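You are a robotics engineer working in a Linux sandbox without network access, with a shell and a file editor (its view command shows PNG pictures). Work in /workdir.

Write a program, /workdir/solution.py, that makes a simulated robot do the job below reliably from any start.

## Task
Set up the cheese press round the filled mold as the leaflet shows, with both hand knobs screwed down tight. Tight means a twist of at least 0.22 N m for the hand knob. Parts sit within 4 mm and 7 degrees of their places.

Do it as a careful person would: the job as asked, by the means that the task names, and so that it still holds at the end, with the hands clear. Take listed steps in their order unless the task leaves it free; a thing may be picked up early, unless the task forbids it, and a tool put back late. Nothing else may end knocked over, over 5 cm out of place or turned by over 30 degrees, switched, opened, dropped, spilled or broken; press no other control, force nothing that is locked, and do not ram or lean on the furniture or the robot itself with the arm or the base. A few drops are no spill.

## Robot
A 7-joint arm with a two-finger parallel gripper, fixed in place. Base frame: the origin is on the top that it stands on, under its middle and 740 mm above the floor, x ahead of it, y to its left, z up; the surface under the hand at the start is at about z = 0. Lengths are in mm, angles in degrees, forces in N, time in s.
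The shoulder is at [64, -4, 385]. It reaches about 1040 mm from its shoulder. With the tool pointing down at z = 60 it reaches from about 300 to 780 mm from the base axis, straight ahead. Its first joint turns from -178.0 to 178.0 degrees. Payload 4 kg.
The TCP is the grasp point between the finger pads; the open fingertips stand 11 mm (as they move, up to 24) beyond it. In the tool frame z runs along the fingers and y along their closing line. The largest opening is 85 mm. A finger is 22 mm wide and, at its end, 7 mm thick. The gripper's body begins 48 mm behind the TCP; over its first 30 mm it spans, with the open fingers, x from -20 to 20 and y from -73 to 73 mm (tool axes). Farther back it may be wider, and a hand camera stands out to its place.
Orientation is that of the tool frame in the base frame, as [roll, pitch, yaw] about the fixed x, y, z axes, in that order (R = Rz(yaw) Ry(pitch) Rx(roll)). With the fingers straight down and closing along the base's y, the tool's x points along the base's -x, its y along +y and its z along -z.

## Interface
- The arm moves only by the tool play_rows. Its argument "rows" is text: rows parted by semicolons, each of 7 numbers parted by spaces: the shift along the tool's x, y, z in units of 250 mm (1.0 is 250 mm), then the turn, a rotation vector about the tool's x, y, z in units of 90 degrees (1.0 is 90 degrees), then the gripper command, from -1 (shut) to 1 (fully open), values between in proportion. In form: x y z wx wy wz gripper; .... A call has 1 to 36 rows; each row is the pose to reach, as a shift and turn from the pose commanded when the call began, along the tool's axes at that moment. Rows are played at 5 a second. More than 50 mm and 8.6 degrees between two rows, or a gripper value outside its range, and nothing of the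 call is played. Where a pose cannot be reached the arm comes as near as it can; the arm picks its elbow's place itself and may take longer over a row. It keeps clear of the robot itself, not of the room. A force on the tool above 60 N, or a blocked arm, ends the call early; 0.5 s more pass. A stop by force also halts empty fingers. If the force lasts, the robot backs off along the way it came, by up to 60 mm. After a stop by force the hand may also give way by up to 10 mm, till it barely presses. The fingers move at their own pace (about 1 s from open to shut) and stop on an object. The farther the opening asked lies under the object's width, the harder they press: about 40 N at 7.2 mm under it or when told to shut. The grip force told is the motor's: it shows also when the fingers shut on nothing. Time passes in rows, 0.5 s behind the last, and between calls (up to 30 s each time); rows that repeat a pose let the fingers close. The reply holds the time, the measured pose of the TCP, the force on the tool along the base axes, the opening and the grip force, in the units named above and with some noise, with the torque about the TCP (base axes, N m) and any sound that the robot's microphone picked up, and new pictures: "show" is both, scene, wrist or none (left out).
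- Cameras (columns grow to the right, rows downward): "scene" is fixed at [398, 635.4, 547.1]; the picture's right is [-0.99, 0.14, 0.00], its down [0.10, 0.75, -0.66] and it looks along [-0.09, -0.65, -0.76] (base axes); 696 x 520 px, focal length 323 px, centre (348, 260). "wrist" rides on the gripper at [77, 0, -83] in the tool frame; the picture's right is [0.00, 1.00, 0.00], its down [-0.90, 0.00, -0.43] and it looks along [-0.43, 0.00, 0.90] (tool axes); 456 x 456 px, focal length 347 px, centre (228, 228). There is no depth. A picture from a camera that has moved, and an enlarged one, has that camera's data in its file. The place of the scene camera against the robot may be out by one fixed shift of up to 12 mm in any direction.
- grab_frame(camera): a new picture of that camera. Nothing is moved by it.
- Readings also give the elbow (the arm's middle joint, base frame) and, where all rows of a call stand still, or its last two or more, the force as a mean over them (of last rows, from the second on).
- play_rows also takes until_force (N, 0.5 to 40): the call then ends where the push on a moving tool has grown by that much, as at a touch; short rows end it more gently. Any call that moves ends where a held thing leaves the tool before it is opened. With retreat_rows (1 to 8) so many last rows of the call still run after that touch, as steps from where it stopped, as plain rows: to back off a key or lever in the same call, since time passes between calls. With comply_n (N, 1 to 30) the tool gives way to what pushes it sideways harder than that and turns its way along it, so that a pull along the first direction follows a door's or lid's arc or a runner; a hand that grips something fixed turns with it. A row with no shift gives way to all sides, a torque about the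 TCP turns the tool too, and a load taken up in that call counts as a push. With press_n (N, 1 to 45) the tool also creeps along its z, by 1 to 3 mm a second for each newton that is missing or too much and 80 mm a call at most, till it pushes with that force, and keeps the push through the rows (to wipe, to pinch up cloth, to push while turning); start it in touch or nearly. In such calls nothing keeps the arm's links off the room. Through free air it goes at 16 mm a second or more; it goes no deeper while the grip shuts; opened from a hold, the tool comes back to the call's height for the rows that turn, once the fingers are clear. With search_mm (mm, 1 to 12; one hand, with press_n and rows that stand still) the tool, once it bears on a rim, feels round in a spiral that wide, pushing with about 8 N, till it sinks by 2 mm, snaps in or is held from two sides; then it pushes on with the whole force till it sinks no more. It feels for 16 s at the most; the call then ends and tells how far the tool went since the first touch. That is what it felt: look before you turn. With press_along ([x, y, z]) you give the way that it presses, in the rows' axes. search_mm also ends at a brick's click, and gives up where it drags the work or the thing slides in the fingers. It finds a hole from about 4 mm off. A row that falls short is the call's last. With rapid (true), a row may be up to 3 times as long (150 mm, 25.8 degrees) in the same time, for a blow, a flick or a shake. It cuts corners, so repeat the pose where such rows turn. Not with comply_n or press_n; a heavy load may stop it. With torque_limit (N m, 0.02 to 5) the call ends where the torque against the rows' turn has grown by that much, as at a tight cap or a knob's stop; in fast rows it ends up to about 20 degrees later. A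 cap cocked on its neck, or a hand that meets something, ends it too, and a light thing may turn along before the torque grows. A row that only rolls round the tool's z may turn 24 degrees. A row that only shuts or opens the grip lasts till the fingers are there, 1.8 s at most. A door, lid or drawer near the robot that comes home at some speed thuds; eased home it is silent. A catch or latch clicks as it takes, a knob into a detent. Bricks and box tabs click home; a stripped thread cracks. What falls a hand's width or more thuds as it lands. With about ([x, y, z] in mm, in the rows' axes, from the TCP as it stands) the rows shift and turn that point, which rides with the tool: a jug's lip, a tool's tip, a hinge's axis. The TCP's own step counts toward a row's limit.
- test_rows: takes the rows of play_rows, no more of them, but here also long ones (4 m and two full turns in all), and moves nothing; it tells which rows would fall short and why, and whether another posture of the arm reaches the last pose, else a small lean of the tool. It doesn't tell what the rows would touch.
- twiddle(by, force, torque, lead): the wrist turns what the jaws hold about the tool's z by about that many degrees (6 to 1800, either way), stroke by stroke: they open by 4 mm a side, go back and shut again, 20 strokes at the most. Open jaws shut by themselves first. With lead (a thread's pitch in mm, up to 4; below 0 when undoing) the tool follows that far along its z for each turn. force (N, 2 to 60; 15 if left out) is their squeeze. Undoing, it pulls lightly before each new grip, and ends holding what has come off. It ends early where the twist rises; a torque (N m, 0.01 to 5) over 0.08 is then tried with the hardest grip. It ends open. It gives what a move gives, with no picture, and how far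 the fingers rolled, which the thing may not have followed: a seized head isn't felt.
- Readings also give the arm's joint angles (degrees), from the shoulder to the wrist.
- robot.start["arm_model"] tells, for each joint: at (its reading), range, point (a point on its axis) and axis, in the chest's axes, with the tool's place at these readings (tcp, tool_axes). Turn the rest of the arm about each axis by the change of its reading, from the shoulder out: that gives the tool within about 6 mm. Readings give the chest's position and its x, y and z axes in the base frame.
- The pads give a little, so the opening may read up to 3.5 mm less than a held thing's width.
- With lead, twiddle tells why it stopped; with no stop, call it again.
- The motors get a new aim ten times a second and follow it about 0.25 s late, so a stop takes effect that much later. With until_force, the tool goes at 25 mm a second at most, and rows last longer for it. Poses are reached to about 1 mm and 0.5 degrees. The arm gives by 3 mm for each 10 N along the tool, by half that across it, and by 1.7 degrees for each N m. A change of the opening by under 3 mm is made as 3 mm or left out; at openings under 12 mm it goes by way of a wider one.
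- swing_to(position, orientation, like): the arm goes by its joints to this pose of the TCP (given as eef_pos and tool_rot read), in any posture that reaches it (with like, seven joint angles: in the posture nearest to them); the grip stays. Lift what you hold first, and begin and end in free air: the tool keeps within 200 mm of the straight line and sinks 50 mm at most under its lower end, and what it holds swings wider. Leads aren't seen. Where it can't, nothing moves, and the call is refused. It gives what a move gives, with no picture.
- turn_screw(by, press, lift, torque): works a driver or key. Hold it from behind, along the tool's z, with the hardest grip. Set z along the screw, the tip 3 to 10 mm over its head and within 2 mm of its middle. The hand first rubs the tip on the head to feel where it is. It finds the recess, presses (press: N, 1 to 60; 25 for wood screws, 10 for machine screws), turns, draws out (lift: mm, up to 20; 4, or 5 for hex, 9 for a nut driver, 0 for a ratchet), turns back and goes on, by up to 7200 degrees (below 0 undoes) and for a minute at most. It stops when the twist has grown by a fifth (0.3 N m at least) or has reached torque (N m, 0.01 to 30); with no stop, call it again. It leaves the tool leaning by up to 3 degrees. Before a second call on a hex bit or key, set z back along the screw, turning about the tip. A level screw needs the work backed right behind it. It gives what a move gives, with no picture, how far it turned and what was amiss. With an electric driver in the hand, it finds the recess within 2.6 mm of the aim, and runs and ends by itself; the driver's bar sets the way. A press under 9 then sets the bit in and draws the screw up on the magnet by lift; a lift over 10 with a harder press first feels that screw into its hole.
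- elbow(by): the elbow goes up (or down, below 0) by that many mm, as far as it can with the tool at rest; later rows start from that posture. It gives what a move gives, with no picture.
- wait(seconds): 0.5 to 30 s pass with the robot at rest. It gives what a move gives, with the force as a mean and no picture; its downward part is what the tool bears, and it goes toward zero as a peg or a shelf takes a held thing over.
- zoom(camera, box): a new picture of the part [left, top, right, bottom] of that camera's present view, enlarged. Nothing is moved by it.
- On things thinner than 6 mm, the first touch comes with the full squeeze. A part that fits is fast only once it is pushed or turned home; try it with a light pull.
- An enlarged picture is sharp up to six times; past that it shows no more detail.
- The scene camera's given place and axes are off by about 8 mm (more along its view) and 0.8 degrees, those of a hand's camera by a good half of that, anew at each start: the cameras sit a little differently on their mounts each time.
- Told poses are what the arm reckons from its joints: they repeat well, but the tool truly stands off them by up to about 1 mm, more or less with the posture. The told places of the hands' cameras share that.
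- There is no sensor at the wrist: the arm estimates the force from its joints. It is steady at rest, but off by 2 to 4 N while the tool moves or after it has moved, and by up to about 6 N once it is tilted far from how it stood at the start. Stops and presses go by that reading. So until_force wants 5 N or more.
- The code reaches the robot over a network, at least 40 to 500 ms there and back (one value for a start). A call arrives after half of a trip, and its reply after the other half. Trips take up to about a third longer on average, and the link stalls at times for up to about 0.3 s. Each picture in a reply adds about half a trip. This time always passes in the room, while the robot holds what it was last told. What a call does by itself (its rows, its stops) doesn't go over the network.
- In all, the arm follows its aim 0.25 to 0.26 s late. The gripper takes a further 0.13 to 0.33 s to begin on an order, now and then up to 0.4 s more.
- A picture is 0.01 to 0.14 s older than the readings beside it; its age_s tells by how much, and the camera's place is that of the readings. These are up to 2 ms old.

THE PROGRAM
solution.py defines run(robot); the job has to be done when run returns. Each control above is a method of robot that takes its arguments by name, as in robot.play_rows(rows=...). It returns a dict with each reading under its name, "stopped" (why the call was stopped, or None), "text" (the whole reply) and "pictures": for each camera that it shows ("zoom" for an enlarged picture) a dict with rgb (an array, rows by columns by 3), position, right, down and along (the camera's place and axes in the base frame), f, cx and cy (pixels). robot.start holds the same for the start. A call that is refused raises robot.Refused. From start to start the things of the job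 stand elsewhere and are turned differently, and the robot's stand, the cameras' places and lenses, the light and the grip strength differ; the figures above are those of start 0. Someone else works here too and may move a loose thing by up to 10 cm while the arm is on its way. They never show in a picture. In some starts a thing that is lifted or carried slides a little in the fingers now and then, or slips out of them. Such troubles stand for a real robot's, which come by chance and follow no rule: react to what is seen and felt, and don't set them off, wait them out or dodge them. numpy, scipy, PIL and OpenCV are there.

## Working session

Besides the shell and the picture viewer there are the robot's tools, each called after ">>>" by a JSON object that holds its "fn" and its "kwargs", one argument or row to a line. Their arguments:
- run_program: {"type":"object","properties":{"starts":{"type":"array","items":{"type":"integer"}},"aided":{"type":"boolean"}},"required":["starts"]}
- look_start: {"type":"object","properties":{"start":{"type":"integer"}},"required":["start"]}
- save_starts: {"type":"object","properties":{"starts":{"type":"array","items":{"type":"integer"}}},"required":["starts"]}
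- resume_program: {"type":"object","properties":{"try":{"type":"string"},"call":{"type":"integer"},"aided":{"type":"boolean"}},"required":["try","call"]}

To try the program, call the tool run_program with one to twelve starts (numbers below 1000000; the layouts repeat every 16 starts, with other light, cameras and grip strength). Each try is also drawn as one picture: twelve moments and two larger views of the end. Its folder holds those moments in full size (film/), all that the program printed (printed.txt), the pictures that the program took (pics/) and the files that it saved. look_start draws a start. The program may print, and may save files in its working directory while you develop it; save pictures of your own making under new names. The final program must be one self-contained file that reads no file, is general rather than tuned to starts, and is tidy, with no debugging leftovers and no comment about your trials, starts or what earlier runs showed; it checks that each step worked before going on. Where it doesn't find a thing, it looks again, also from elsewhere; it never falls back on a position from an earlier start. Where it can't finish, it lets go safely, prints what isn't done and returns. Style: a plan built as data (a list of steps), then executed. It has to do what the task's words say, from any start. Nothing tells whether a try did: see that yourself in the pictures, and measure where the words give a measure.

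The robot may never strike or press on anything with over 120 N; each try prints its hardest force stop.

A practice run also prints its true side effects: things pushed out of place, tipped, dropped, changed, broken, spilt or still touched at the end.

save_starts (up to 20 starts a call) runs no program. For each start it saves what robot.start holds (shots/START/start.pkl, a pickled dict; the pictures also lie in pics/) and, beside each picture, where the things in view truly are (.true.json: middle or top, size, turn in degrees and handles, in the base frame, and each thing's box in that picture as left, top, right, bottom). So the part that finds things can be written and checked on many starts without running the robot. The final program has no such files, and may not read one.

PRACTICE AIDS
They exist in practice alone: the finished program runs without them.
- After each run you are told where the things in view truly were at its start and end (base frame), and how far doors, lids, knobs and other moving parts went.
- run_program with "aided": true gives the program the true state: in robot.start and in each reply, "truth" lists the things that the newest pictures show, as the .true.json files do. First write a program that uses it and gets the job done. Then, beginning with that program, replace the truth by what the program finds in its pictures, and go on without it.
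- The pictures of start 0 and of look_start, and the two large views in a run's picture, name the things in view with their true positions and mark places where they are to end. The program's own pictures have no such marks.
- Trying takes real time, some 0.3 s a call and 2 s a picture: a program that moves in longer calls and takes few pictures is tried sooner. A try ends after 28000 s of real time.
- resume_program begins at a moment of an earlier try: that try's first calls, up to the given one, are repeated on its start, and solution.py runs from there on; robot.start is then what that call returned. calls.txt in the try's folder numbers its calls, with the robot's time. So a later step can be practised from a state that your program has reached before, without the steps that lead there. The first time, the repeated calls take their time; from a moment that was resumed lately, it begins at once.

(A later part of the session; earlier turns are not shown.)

>>> {"fn": "run_program", "kwargs": {
  "starts": [142,127,128,129,130,131],
  "aided": true
}}

```text
start 142: the program ran to its end; ended at 617 s after 390 calls; force stops 0; side effects: none; picture: runs/028_start142/film.png
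truly, at the start (base frame, mm): whey pan middle [227.0, 532.0, 10.0], turned 52.0 degrees; filled cheese mold middle [396.0, 507.0, 39.0], turned 13.0 degrees; follower middle [470.0, 91.0, 19.0], turned -122.0 degrees; pusher block middle [731.0, 239.0, 23.0], turned -135.0 degrees; pressure bar middle [621.0, 442.0, 9.0], turned -178.0 degrees; press spring middle [578.0, 310.0, 17.0], turned -21.0 degrees; thrust collar middle [659.0, 98.0, 6.0], turned 92.0 degrees; press spring middle [841.0, 264.0, 17.0], turned 172.0 degrees; thrust collar middle [687.0, 49.0, 6.0], turned 75.0 degrees; hand knob middle [22.0, 234.0, 12.0], turned -151.0 degrees; hand knob middle [60.0, 380.0, 12.0], turned 55.0 degrees; cheese press base middle [422.0, 310.0, 108.0], turned 0.0 degrees
truly, at the end (base frame, mm): whey pan middle [422.0, 310.0, 43.0], turned 0.0 degrees; filled cheese mold middle [421.0, 309.0, 76.0], turned -40.0 degrees; follower middle [422.0, 310.0, 106.0], turned -93.0 degrees; pusher block middle [422.0, 310.0, 122.0], turned -113.0 degrees; pressure bar middle [422.0, 310.0, 154.0], turned 180.0 degrees; press spring middle [331.0, 309.0, 180.0], turned 13.0 degrees; thrust collar middle [659.0, 98.0, 6.0], turned 92.0 degrees; press spring middle [506.0, 262.0, 42.0], turned -101.0 degrees; hand knob middle [22.0, 234.0, 12.0], turned -151.0 degrees; hand knob middle [60.0, 380.0, 12.0], turned 55.0 degrees; cheese press base middle [422.0, 310.0, 108.0], turned 0.0 degrees; cheese press leaflet middle [739.0, 605.0, 133.0], turned -7.0 degrees
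Not done: spring on the second rod; thrust collar on the first rod; thrust collar on the second rod; hand knob screwed onto the first rod; hand knob screwed onto the second rod; both hand knobs tight.

start 127: the program ran to its end; ended at 902 s after 521 calls; force stops 0; side effects: none; picture: runs/028_start127/film.png
truly, at the start (base frame, mm): whey pan middle [52.0, 295.0, 10.0], turned -26.0 degrees; filled cheese mold middle [190.0, 576.0, 39.0], turned -53.0 degrees; follower middle [356.0, -32.0, 19.0], turned 46.0 degrees; pusher block middle [172.0, 8.0, 23.0], turned 56.0 degrees; pressure bar middle [402.0, -181.0, 9.0], turned 19.0 degrees; press spring middle [439.0, 42.0, 17.0], turned 6.0 degrees; thrust collar middle [417.0, 279.0, 6.0], turned 123.0 degrees; press spring middle [625.0, 36.0, 17.0], turned 28.0 degrees; thrust collar middle [514.0, 136.0, 6.0], turned -64.0 degrees; hand knob middle [119.0, 499.0, 12.0], turned 135.0 degrees; hand knob middle [150.0, 382.0, 12.0], turned -91.0 degrees; cheese press base middle [305.0, 204.0, 108.0], turned -45.0 degrees
truly, at the end (base frame, mm): whey pan middle [306.0, 204.0, 43.0], turned -169.0 degrees; filled cheese mold middle [305.0, 203.0, 76.0], turned 157.0 degrees; follower middle [305.0, 204.0, 106.0], turned 72.0 degrees; pusher block middle [305.0, 203.0, 122.0], turned 89.0 degrees; pressure bar middle [305.0, 204.0, 154.0], turned -45.0 degrees; press spring middle [370.0, 141.0, 180.0], turned -131.0 degrees; thrust collar middle [370.0, 141.0, 202.0], turned -85.0 degrees; press spring middle [242.0, 266.0, 180.0], turned 91.0 degrees; thrust collar middle [241.0, 268.0, 202.0], turned -18.0 degrees; hand knob middle [242.0, 267.0, 225.0], turned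 69.0 degrees; hand knob middle [369.0, 140.0, 225.0], turned -179.0 degrees; cheese press base middle [305.0, 204.0, 108.0], turned -45.0 degrees
The cheese press is set up and both hand knobs are tight.

start 128: the program ran to its end; ended at 731 s after 401 calls; force stops 0; side effects: none; picture: runs/028_start128/film.png
truly, at the start (base frame, mm): whey pan middle [130.0, 309.0, 10.0], turned 7.0 degrees; filled cheese mold middle [-65.0, 380.0, 39.0], turned -105.0 degrees; follower middle [464.0, 148.0, 19.0], turned 159.0 degrees; pusher block middle [691.0, 122.0, 23.0], turned -43.0 degrees; pressure bar middle [712.0, 418.0, 9.0], turned -166.0 degrees; press spring middle [569.0, 491.0, 17.0], turned 154.0 degrees; thrust collar middle [435.0, 481.0, 6.0], turned -13.0 degrees; press spring middle [548.0, 62.0, 17.0], turned -52.0 degrees; thrust collar middle [627.0, 211.0, 6.0], turned -150.0 degrees; hand knob middle [193.0, 568.0, 12.0], turned -84.0 degrees; hand knob middle [282.0, 541.0, 12.0], turned 31.0 degrees; cheese press base middle [372.0, 360.0, 108.0], turned 0.0 degrees
truly, at the end (base frame, mm): whey pan middle [373.0, 361.0, 43.0], turned -63.0 degrees; filled cheese mold middle [372.0, 360.0, 76.0], turned 147.0 degrees; follower middle [371.0, 360.0, 106.0], turned -159.0 degrees; pusher block middle [370.0, 360.0, 122.0], turned 1.0 degrees; pressure bar middle [11.0, 437.0, 9.0], turned -90.0 degrees; press spring middle [569.0, 491.0, 17.0], turned 154.0 degrees; thrust collar middle [435.0, 481.0, 6.0], turned -13.0 degrees; press spring middle [548.0, 62.0, 17.0], turned -52.0 degrees; thrust collar middle [613.0, 216.0, 6.0], turned -161.0 degrees; hand knob middle [193.0, 568.0, 12.0], turned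 -84.0 degrees; hand knob middle [282.0, 541.0, 12.0], turned 31.0 degrees; cheese press base middle [372.0, 360.0, 108.0], turned 0.0 degrees
Not done: pressure bar over both rods; spring on the first rod; spring on the second rod; thrust collar on the first rod; thrust collar on the second rod; hand knob screwed onto the first rod; hand knob screwed onto the second rod; both hand knobs tight.

start 129: the program ran to its end; ended at 902 s after 475 calls; force stops 0; side effects: none; picture: runs/028_start129/film.png
truly, at the start (base frame, mm): whey pan middle [170.0, 586.0, 10.0], turned -99.0 degrees; filled cheese mold middle [538.0, 499.0, 39.0], turned 25.0 degrees; follower middle [138.0, 293.0, 19.0], turned -116.0 degrees; pusher block middle [298.0, 47.0, 23.0], turned -134.0 degrees; pressure bar middle [475.0, 172.0, 9.0], turned 76.0 degrees; press spring middle [209.0, 483.0, 17.0], turned -178.0 degrees; thrust collar middle [411.0, -72.0, 6.0], turned -4.0 degrees; press spring middle [504.0, 312.0, 17.0], turned 142.0 degrees; thrust collar middle [353.0, 172.0, 6.0], turned 82.0 degrees; hand knob middle [389.0, 621.0, 12.0], turned -1.0 degrees; hand knob middle [304.0, 740.0, 12.0], turned -78.0 degrees; cheese press base middle [360.0, 428.0, 108.0], turned -90.0 degrees; cheese press leaflet middle [686.0, 104.0, 133.0], turned -87.0 degrees
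truly, at the end (base frame, mm): whey pan middle [360.0, 429.0, 43.0], turned -150.0 degrees; filled cheese mold middle [360.0, 428.0, 76.0], turned 63.0 degrees; follower middle [361.0, 428.0, 106.0], turned -145.0 degrees; pusher block middle [361.0, 427.0, 122.0], turned 17.0 degrees; pressure bar middle [360.0, 428.0, 154.0], turned 90.0 degrees; press spring middle [361.0, 338.0, 180.0], turned 156.0 degrees; thrust collar middle [361.0, 338.0, 202.0], turned 62.0 degrees; press spring middle [360.0, 518.0, 180.0], turned 169.0 degrees; thrust collar middle [360.0, 518.0, 202.0], turned 106.0 degrees; hand knob middle [360.0, 338.0, 225.0], turned -42.0 degrees; hand knob middle [360.0, 518.0, 225.0], turned -122.0 degrees; cheese press base middle [360.0, 428.0, 108.0], turned -90.0 degrees
The cheese press is set up and both hand knobs are tight.

start 130: the program ran to its end; ended at 1999 s after 969 calls; force stops 0; side effects: none; picture: runs/028_start130/film.png
truly, at the start (base frame, mm): whey pan middle [91.0, 406.0, 10.0], turned -51.0 degrees; filled cheese mold middle [225.0, 623.0, 39.0], turned -47.0 degrees; follower middle [359.0, -80.0, 19.0], turned -28.0 degrees; pusher block middle [259.0, 40.0, 23.0], turned 81.0 degrees; pressure bar middle [418.0, 304.0, 9.0], turned 120.0 degrees; press spring middle [175.0, 86.0, 17.0], turned 138.0 degrees; thrust collar middle [549.0, -33.0, 6.0], turned -136.0 degrees; press spring middle [528.0, 118.0, 17.0], turned 19.0 degrees; thrust collar middle [697.0, 56.0, 6.0], turned -96.0 degrees; hand knob middle [276.0, 453.0, 12.0], turned -119.0 degrees; hand knob middle [68.0, 599.0, 12.0], turned -154.0 degrees; cheese press base middle [305.0, 204.0, 108.0], turned -45.0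 degrees
truly, at the end (base frame, mm): whey pan middle [306.0, 203.0, 43.0], turned -164.0 degrees; filled cheese mold middle [305.0, 204.0, 76.0], turned -156.0 degrees; follower middle [305.0, 204.0, 106.0], turned 2.0 degrees; pressure bar middle [418.0, 304.0, 9.0], turned 120.0 degrees; press spring middle [175.0, 86.0, 17.0], turned 138.0 degrees; thrust collar middle [568.0, -27.0, 6.0], turned -147.0 degrees; press spring middle [528.0, 118.0, 17.0], turned 19.0 degrees; thrust collar middle [697.0, 56.0, 6.0], turned -96.0 degrees; hand knob middle [276.0, 453.0, 12.0], turned -119.0 degrees; hand knob middle [68.0, 599.0, 12.0], turned -154.0 degrees
Not done: pusher block on the follower; pressure bar over both rods; spring on the first rod; spring on the second rod; thrust collar on the first rod; thrust collar on the second rod; hand knob screwed onto the first rod; hand knob screwed onto the second rod; both hand knobs tight.

start 131: the program ran to its end; ended at 1707 s after 1016 calls; force stops 0; side effects: none; picture: runs/028_start131/film.png
truly, at the start (base frame, mm): whey pan middle [229.0, 255.0, 10.0], turned -103.0 degrees; filled cheese mold middle [490.0, 306.0, 39.0], turned 81.0 degrees; follower middle [103.0, -254.0, 19.0], turned -109.0 degrees; pusher block middle [295.0, -182.0, 23.0], turned 127.0 degrees; pressure bar middle [422.0, -319.0, 9.0], turned 65.0 degrees; press spring middle [492.0, -61.0, 17.0], turned -133.0 degrees; thrust collar middle [219.0, -232.0, 6.0], turned 130.0 degrees; press spring middle [554.0, -165.0, 17.0], turned 99.0 degrees; thrust collar middle [276.0, -275.0, 6.0], turned -34.0 degrees; hand knob middle [353.0, 303.0, 12.0], turned -120.0 degrees; hand knob middle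 [296.0, 416.0, 12.0], turned 84.0 degrees; cheese press leaflet middle [690.0, -290.0, 133.0], turned -89.0 degrees
truly, at the end (base frame, mm): whey pan middle [360.0, 28.0, 43.0], turned 93.0 degrees; filled cheese mold middle [359.0, 28.0, 76.0], turned 130.0 degrees; follower middle [197.0, -222.0, 28.0], turned -90.0 degrees; pusher block middle [295.0, -182.0, 23.0], turned 127.0 degrees; pressure bar middle [422.0, -319.0, 9.0], turned 65.0 degrees; press spring middle [492.0, -61.0, 17.0], turned -133.0 degrees; press spring middle [554.0, -165.0, 17.0], turned 99.0 degrees; thrust collar middle [276.0, -275.0, 6.0], turned -34.0 degrees; hand knob middle [353.0, 303.0, 12.0], turned -120.0 degrees; hand knob middle [296.0, 416.0, 12.0], turned 84.0 degrees
Not done: follower on the curd; pusher block on the follower; pressure bar over both rods; spring on the first rod; spring on the second rod; thrust collar on the first rod; thrust collar on the second rod; hand knob screwed onto the first rod; hand knob screwed onto the second rod; both hand knobs tight.
```

```bash
cd /workdir/runs; for s in 142 128 130 131; do d=028_start$s; echo "== $s drops $(grep -c LOST $d/notes.log)"; n=$(grep -n STEP $d/notes.log | tail -2 | head -1 | cut -d: -f1); m=$(grep -n STEP $d/notes.log | tail -1 | cut -d: -f1); tail -n +$m $d/notes.log | grep -v -E 'calib|   test|before closing|elbow' | cut -c1-150 | head -$( [ $s = 128 -o $s = 142 ] && echo 34 || echo 13); done
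```

```text
== 142 drops 4
[309 c186 p44] STEP spring on the second rod
[322 c192 p46] rests [(0, 1, 0, 1.0), (0, 1, 0, 1.0), (90, 0, 0, 0.67), (90, 0, 0, 0.29)]
[328 c195 p47] measured spring 1.0 [-0.2   0.11  0.31]
[335 c199 p48] gripped spring 17.7 False -0.0
[340 c203 p49] in hand spring 0.65 [ 0.   -0.    0.67] [ 0. -0. -0.]
[359 c213 p51] rests [(0, 1, 0, 1.0), (0, 1, 0, 1.0), (90, 0, 0, 0.37), (90, 0, 0, 0.35)]
[364 c216 p52] measured spring 1.0 [0.43 0.04 0.29]
[373 c221 p53] gripped spring 17.7 True 0.0
[378 c224 p53]    ! ['heard: thud']
[382 c226 p53] SETBACK the way was cut short
[384 c227 p53] LOST spring [570.71 276.63 184.1 ]
[397 c237 p56] rests [(0, 1, 0, 1.0), (0, 1, 0, 1.0), (90, 0, 0, 0.39), (90, 0, 0, 0.38), (90, 0, 7, 0.13)]
[403 c240 p57] measured spring 0.99 [-0.22  0.02 -0.15]
[410 c244 p58] gripped spring 17.7 True 0.0
[416 c247 p58]    ! ['heard: thud']
[420 c249 p58] SETBACK the way was cut short
[421 c250 p58] LOST spring [523.04 296.81 241.06]
[425 c254 p59] rests [(90, 0, 29, 0.68), (90, 0, 29, 0.66), (0, 0, 29, 0.56)]
[425 c254 p59] rests [(90, 0, 29, 0.68), (90, 0, 29, 0.66), (0, 0, 29, 0.56)]
[431 c260 p61] rests [(90, 0, 30, 0.77), (90, 0, 30, 0.77), (90, 0, 29, 0.77), (90, 0, 29, 0.77), (90, 0, 0, 0.44)]
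[431 c260 p61] SETBACK found no way there
[437 c267 p63] rests [(90, 0, 28, 0.77), (90, 0, 28, 0.77), (90, 0, 31, 0.72), (90, 0, 31, 0.72), (90, 0, 0, 0.45)]
[437 c267 p63] SETBACK found no way there
[443 c271 p64] rests [(90, 0, 29, 0.75), (90, 0, 29, 0.66), (0, 0, 29, 0.56)]
[443 c271 p64] rests [(90, 0, 29, 0.75), (90, 0, 29, 0.66), (0, 0, 29, 0.56)]
[446 c274 p65] rests [(90, 0, 31, 0.68), (90, 0, 29, 0.68), (0, 0, 30, 0.53)]
[446 c274 p65] rests [(90, 0, 31, 0.68), (90, 0, 29, 0.68), (0, 0, 30, 0.53)]
[451 c277 p66] rests [(90, 0, 30, 0.66), (90, 0, 30, 0.66), (0, 0, 30, 0.59)]
[451 c277 p66] rests [(90, 0, 30, 0.66), (90, 0, 30, 0.66), (0, 0, 30, 0.59)]
[496 c304 p75] rests [(90, 0, 30, 0.69), (90, 0, 30, 0.68), (0, 0, 30, 0.57)]
[496 c304 p75] rests [(90, 0, 30, 0.69), (90, 0, 30, 0.68), (0, 0, 30, 0.57)]
[505 c310 p77] rests [(90, 0, 29, 0.76), (90, 0, 29, 0.76), (90, 0, 29, 0.76), (90, 0, 29, 0.76), (90, 0, 0, 0.45)]
[505 c310 p77] SETBACK found no way there
[510 c317 p79] rests [(90, 0, 28, 0.76), (90, 0, 28, 0.76), (90, 0, 28, 0.75), (90, 0, 28, 0.75), (90, 0, 0, 0.46)]
== 128 drops 4
[306 c158 p37] STEP pressure bar over both rods
[311 c161 p38] measured pressure bar 0.97 [ 4.21  0.09 -0.05]
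[319 c165 p39] gripped pressure bar 35.9 False -0.0
[330 c170 p40] in hand pressure bar 1.03 [-0.63 -0.04  0.09] [ 0.45  0.   -0.27]
[341 c177 p41] measured pressure bar 0.86 [ 0.6   1.26 -0.03]
[348 c181 p42] gripped pressure bar 35.9 True 0.0
[357 c186 p42] SETBACK the way was cut short
[358 c187 p42] LOST pressure bar [151.31 432.95  60.31]
[377 c197 p45] rests [(0, 1, 0, 0.88), (0, 1, 0, 0.88), (0, 0, 7, 0.11), (0, 0, 11, 0.1), (0, 0, 8, 0.1)]
[382 c200 p46] measured pressure bar 0.9 [ 0.58 -0.19  0.58]
[389 c204 p47] gripped pressure bar 35.9 True 0.0
[395 c207 p47]    ! ['heard: thud']
[399 c209 p47] SETBACK the way was cut short
[400 c210 p47] LOST pressure bar [287.6  384.04 241.18]
[405 c214 p48] rests [(0, 0, 31, 0.77), (0, 0, 9, 0.43), (0, 0, 29, 0.37), (0, 0, -1, 0.28), (0, 0, 68, 0.25)]
[405 c214 p48] rests [(0, 0, 31, 0.77), (0, 0, 9, 0.43), (0, 0, 29, 0.37), (0, 0, -1, 0.28), (0, 0, 68, 0.25)]
[418 c220 p50] rests [(0, 0, 31, 0.75), (0, 0, 31, 0.75), (0, 0, 31, 0.47), (0, 0, 31, 0.44), (0, 0, 29, 0.37)]
[424 c223 p51] measured pressure bar 1.0 [0. 0. 0.]
[431 c227 p52] SETBACK the pressure bar is not between the fingers
[444 c234 p54] rests [(0, 0, 31, 0.76), (0, 0, 31, 0.76), (0, 0, 31, 0.47), (0, 0, 31, 0.43), (0, 0, 29, 0.38)]
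[450 c237 p55] measured pressure bar 1.0 [0. 0. 0.]
[457 c241 p56] SETBACK the pressure bar is not between the fingers
[475 c251 p59] rests [(0, 0, 31, 0.78), (0, 0, 31, 0.78), (0, 0, 30, 0.46), (0, 0, 31, 0.42), (0, 0, 31, 0.35)]
[480 c254 p60] measured pressure bar 1.0 [0. 0. 0.]
[487 c258 p61] SETBACK the pressure bar is not between the fingers
[505 c268 p64] rests [(0, 0, 31, 0.78), (0, 0, 31, 0.78), (0, 0, 32, 0.49), (0, 0, -2, 0.37), (0, 0, 11, 0.35)]
[510 c271 p65] measured pressure bar 1.0 [0. 0. 0.]
[517 c275 p66] SETBACK the pressure bar is not between the fingers
[522 c279 p67] rests [(0, 0, 29, 0.76), (0, 0, 3, 0.41), (0, 0, 28, 0.38), (0, 0, -2, 0.26), (0, 0, 72, 0.25)]
[522 c279 p67] rests [(0, 0, 29, 0.76), (0, 0, 3, 0.41), (0, 0, 28, 0.38), (0, 0, -2, 0.26), (0, 0, 72, 0.25)]
[527 c282 p68] rests [(0, 0, 29, 0.78), (0, 0, 30, 0.58), (0, 0, 12, 0.36), (0, 0, -2, 0.31), (0, 0, -1, 0.11)]
[527 c282 p68] rests [(0, 0, 29, 0.78), (0, 0, 30, 0.58), (0, 0, 12, 0.36), (0, 0, -2, 0.31), (0, 0, -1, 0.11)]
[533 c285 p69] rests [(0, 0, 25, 0.71), (0, 0, 0, 0.43), (0, 0, 62, 0.28), (0, 0, 58, 0.25), (0, 0, 61, 0.24)]
[533 c285 p69] rests [(0, 0, 25, 0.71), (0, 0, 0, 0.43), (0, 0, 62, 0.28), (0, 0, 58, 0.25), (0, 0, 61, 0.24)]
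== 130 drops 3
[191 c95 p24] STEP pusher block on the follower
[195 c98 p25] measured pusher block 0.99 [-0.24  0.15 -0.28]
[205 c102 p26] gripped pusher block 48.3 False 0.0
[215 c107 p26] SETBACK the way was cut short
[217 c108 p26] LOST pusher block [389.51 -50.44  50.52]
[238 c118 p29] rests [(90, 0, 0, 0.95), (90, 0, 0, 0.95), (0, 1, 0, 0.45), (0, 1, 0, 0.43), (90, 0, 27, 0.17)]
[243 c121 p30] measured pusher block 1.0 [0. 0. 0.]
[254 c126 p31] gripped pusher block 48.6 False 0
[265 c131 p31] SETBACK the way was cut short
[267 c132 p31] LOST pusher block [401.32  25.59  86.38]
[273 c136 p32] rests [(0, 0, 33, 0.32), (90, 0, 29, 0.29), (90, 0, 51, 0.23)]
[278 c139 p33] rests [(90, 0, 112, 0.29), (90, 0, 30, 0.26), (0, 0, 54, 0.2)]
[284 c142 p34] rests [(90, 0, 21, 0.25), (90, 0, 24, 0.25), (0, 0, 113, 0.21)]
== 131 drops 1
[102 c60 p17] STEP follower on the curd
[109 c63 p18] measured follower 1.0 [1.08 1.47 0.48]
[117 c68 p19] gripped follower 22.0 True 0.0
[126 c73 p19] SETBACK the way was cut short
[128 c74 p19] LOST follower [ 243.53 -203.37   74.26]
[134 c79 p20] rests [(0, 0, 87, 0.0), (0, 0, 14, 0.0), (0, 0, 14, 0.0), (0, 0, 18, 0.0), (0, 0, 15, 0.0)]
[139 c82 p21] rests [(0, 0, 85, 0.0), (0, 0, 14, 0.0), (0, 0, 14, 0.0), (0, 0, 18, 0.0), (0, 0, 14, 0.0)]
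[144 c85 p22] rests [(0, 0, 85, 0.0), (0, 0, 13, 0.0), (0, 0, 14, 0.0), (0, 0, 18, 0.0), (0, 0, 13, 0.0)]
[158 c93 p24] unwinding [-17.4, 19.3, -43.9, 109.2, 45.9, 21.6, -43.3] 379.6
[162 c94 p24] unwound [40.3, 14.5, 29.3, 111.1, -29.0, 17.9, 27.1]
[196 c115 p31] rests [(0, 0, 87, 0.0), (0, 0, 14, 0.0), (0, 0, 14, 0.0), (0, 0, 18, 0.0), (0, 0, 14, 0.0)]
[201 c118 p32] rests [(0, 0, 85, 0.0), (0, 0, 14, 0.0), (0, 0, 14, 0.0), (0, 0, 18, 0.0), (0, 0, 13, 0.0)]
[205 c121 p33] rests [(0, 0, 88, 0.0), (0, 0, 14, 0.0), (0, 0, 13, 0.0), (0, 0, 18, 0.0), (0, 0, 14, 0.0)]
```

```bash
cd /workdir/dev && ls && wc -l src/*.py && cat clean.sh build.sh && ls ../runs | tail -30
```

```text
build.sh
clean.sh
col.py
e1.py
e2.py
e3.py
ed.py
ev.sh
explib.py
fake.py
geo1.py
hooks.py
mont.py
ortho.py
rep.py
seg.sh
shapefit.py
side.py
side2.py
src
src_013
src_014
src_016
src_018
src_021
src_025
stand.py
t_col.py
t_det.py
t_drop.py
t_ex0.py
t_ex1.py
t_ex2.py
t_ex3.py
t_ex4.py
t_hand.py
t_joints.py
t_leaf.py
t_lost.py
t_meas.py
t_nat.py
t_off.py
t_off2.py
t_pan.py
t_pr.py
t_seat.py
t_spr.py
t_spring.py
t_stuck.py
t_sur.py
t_v.py
t_vis.py
t_w.py
tr.py
x_drop.py
x_par.py
x_press.py
x_slip.py
x_steps.py
x_tmp.py
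  103 src/a_head.py
  197 src/b_things.py
  404 src/c_vision.py
  241 src/d_arm.py
  167 src/e_room.py
  807 src/f_work.py
 1919 total
#!/bin/sh
cd /workdir/dev; cat src/[a-z]_*.py | grep -v '^ *note(' > ../solution.py; python3 -m py_compile ../solution.py; rm -rf ../__pycache__
grep -n 'note(' ../solution.py; awk 'length > 120 {print FILENAME": "FNR": "length}' ../solution.py; wc -l ../solution.py; date
#!/bin/sh
cd /workdir/dev; cat src/[a-z]_*.py hooks.py "$@" > ../solution.py; python3 -m py_compile ../solution.py; rm -rf ../__pycache__; date
024_start124
024_start125
024_start126
025_start140
025_start141
025_start142
025_start143
025_start144
025_start145
025_start146
025_start147
025_start148
025_start149
025_start150
025_start151
026_start142
027_start112
027_start115
027_start119
027_start120
027_start122
027_start123
027_start125
027_start142
028_start127
028_start128
028_start129
028_start130
028_start131
028_start142
```

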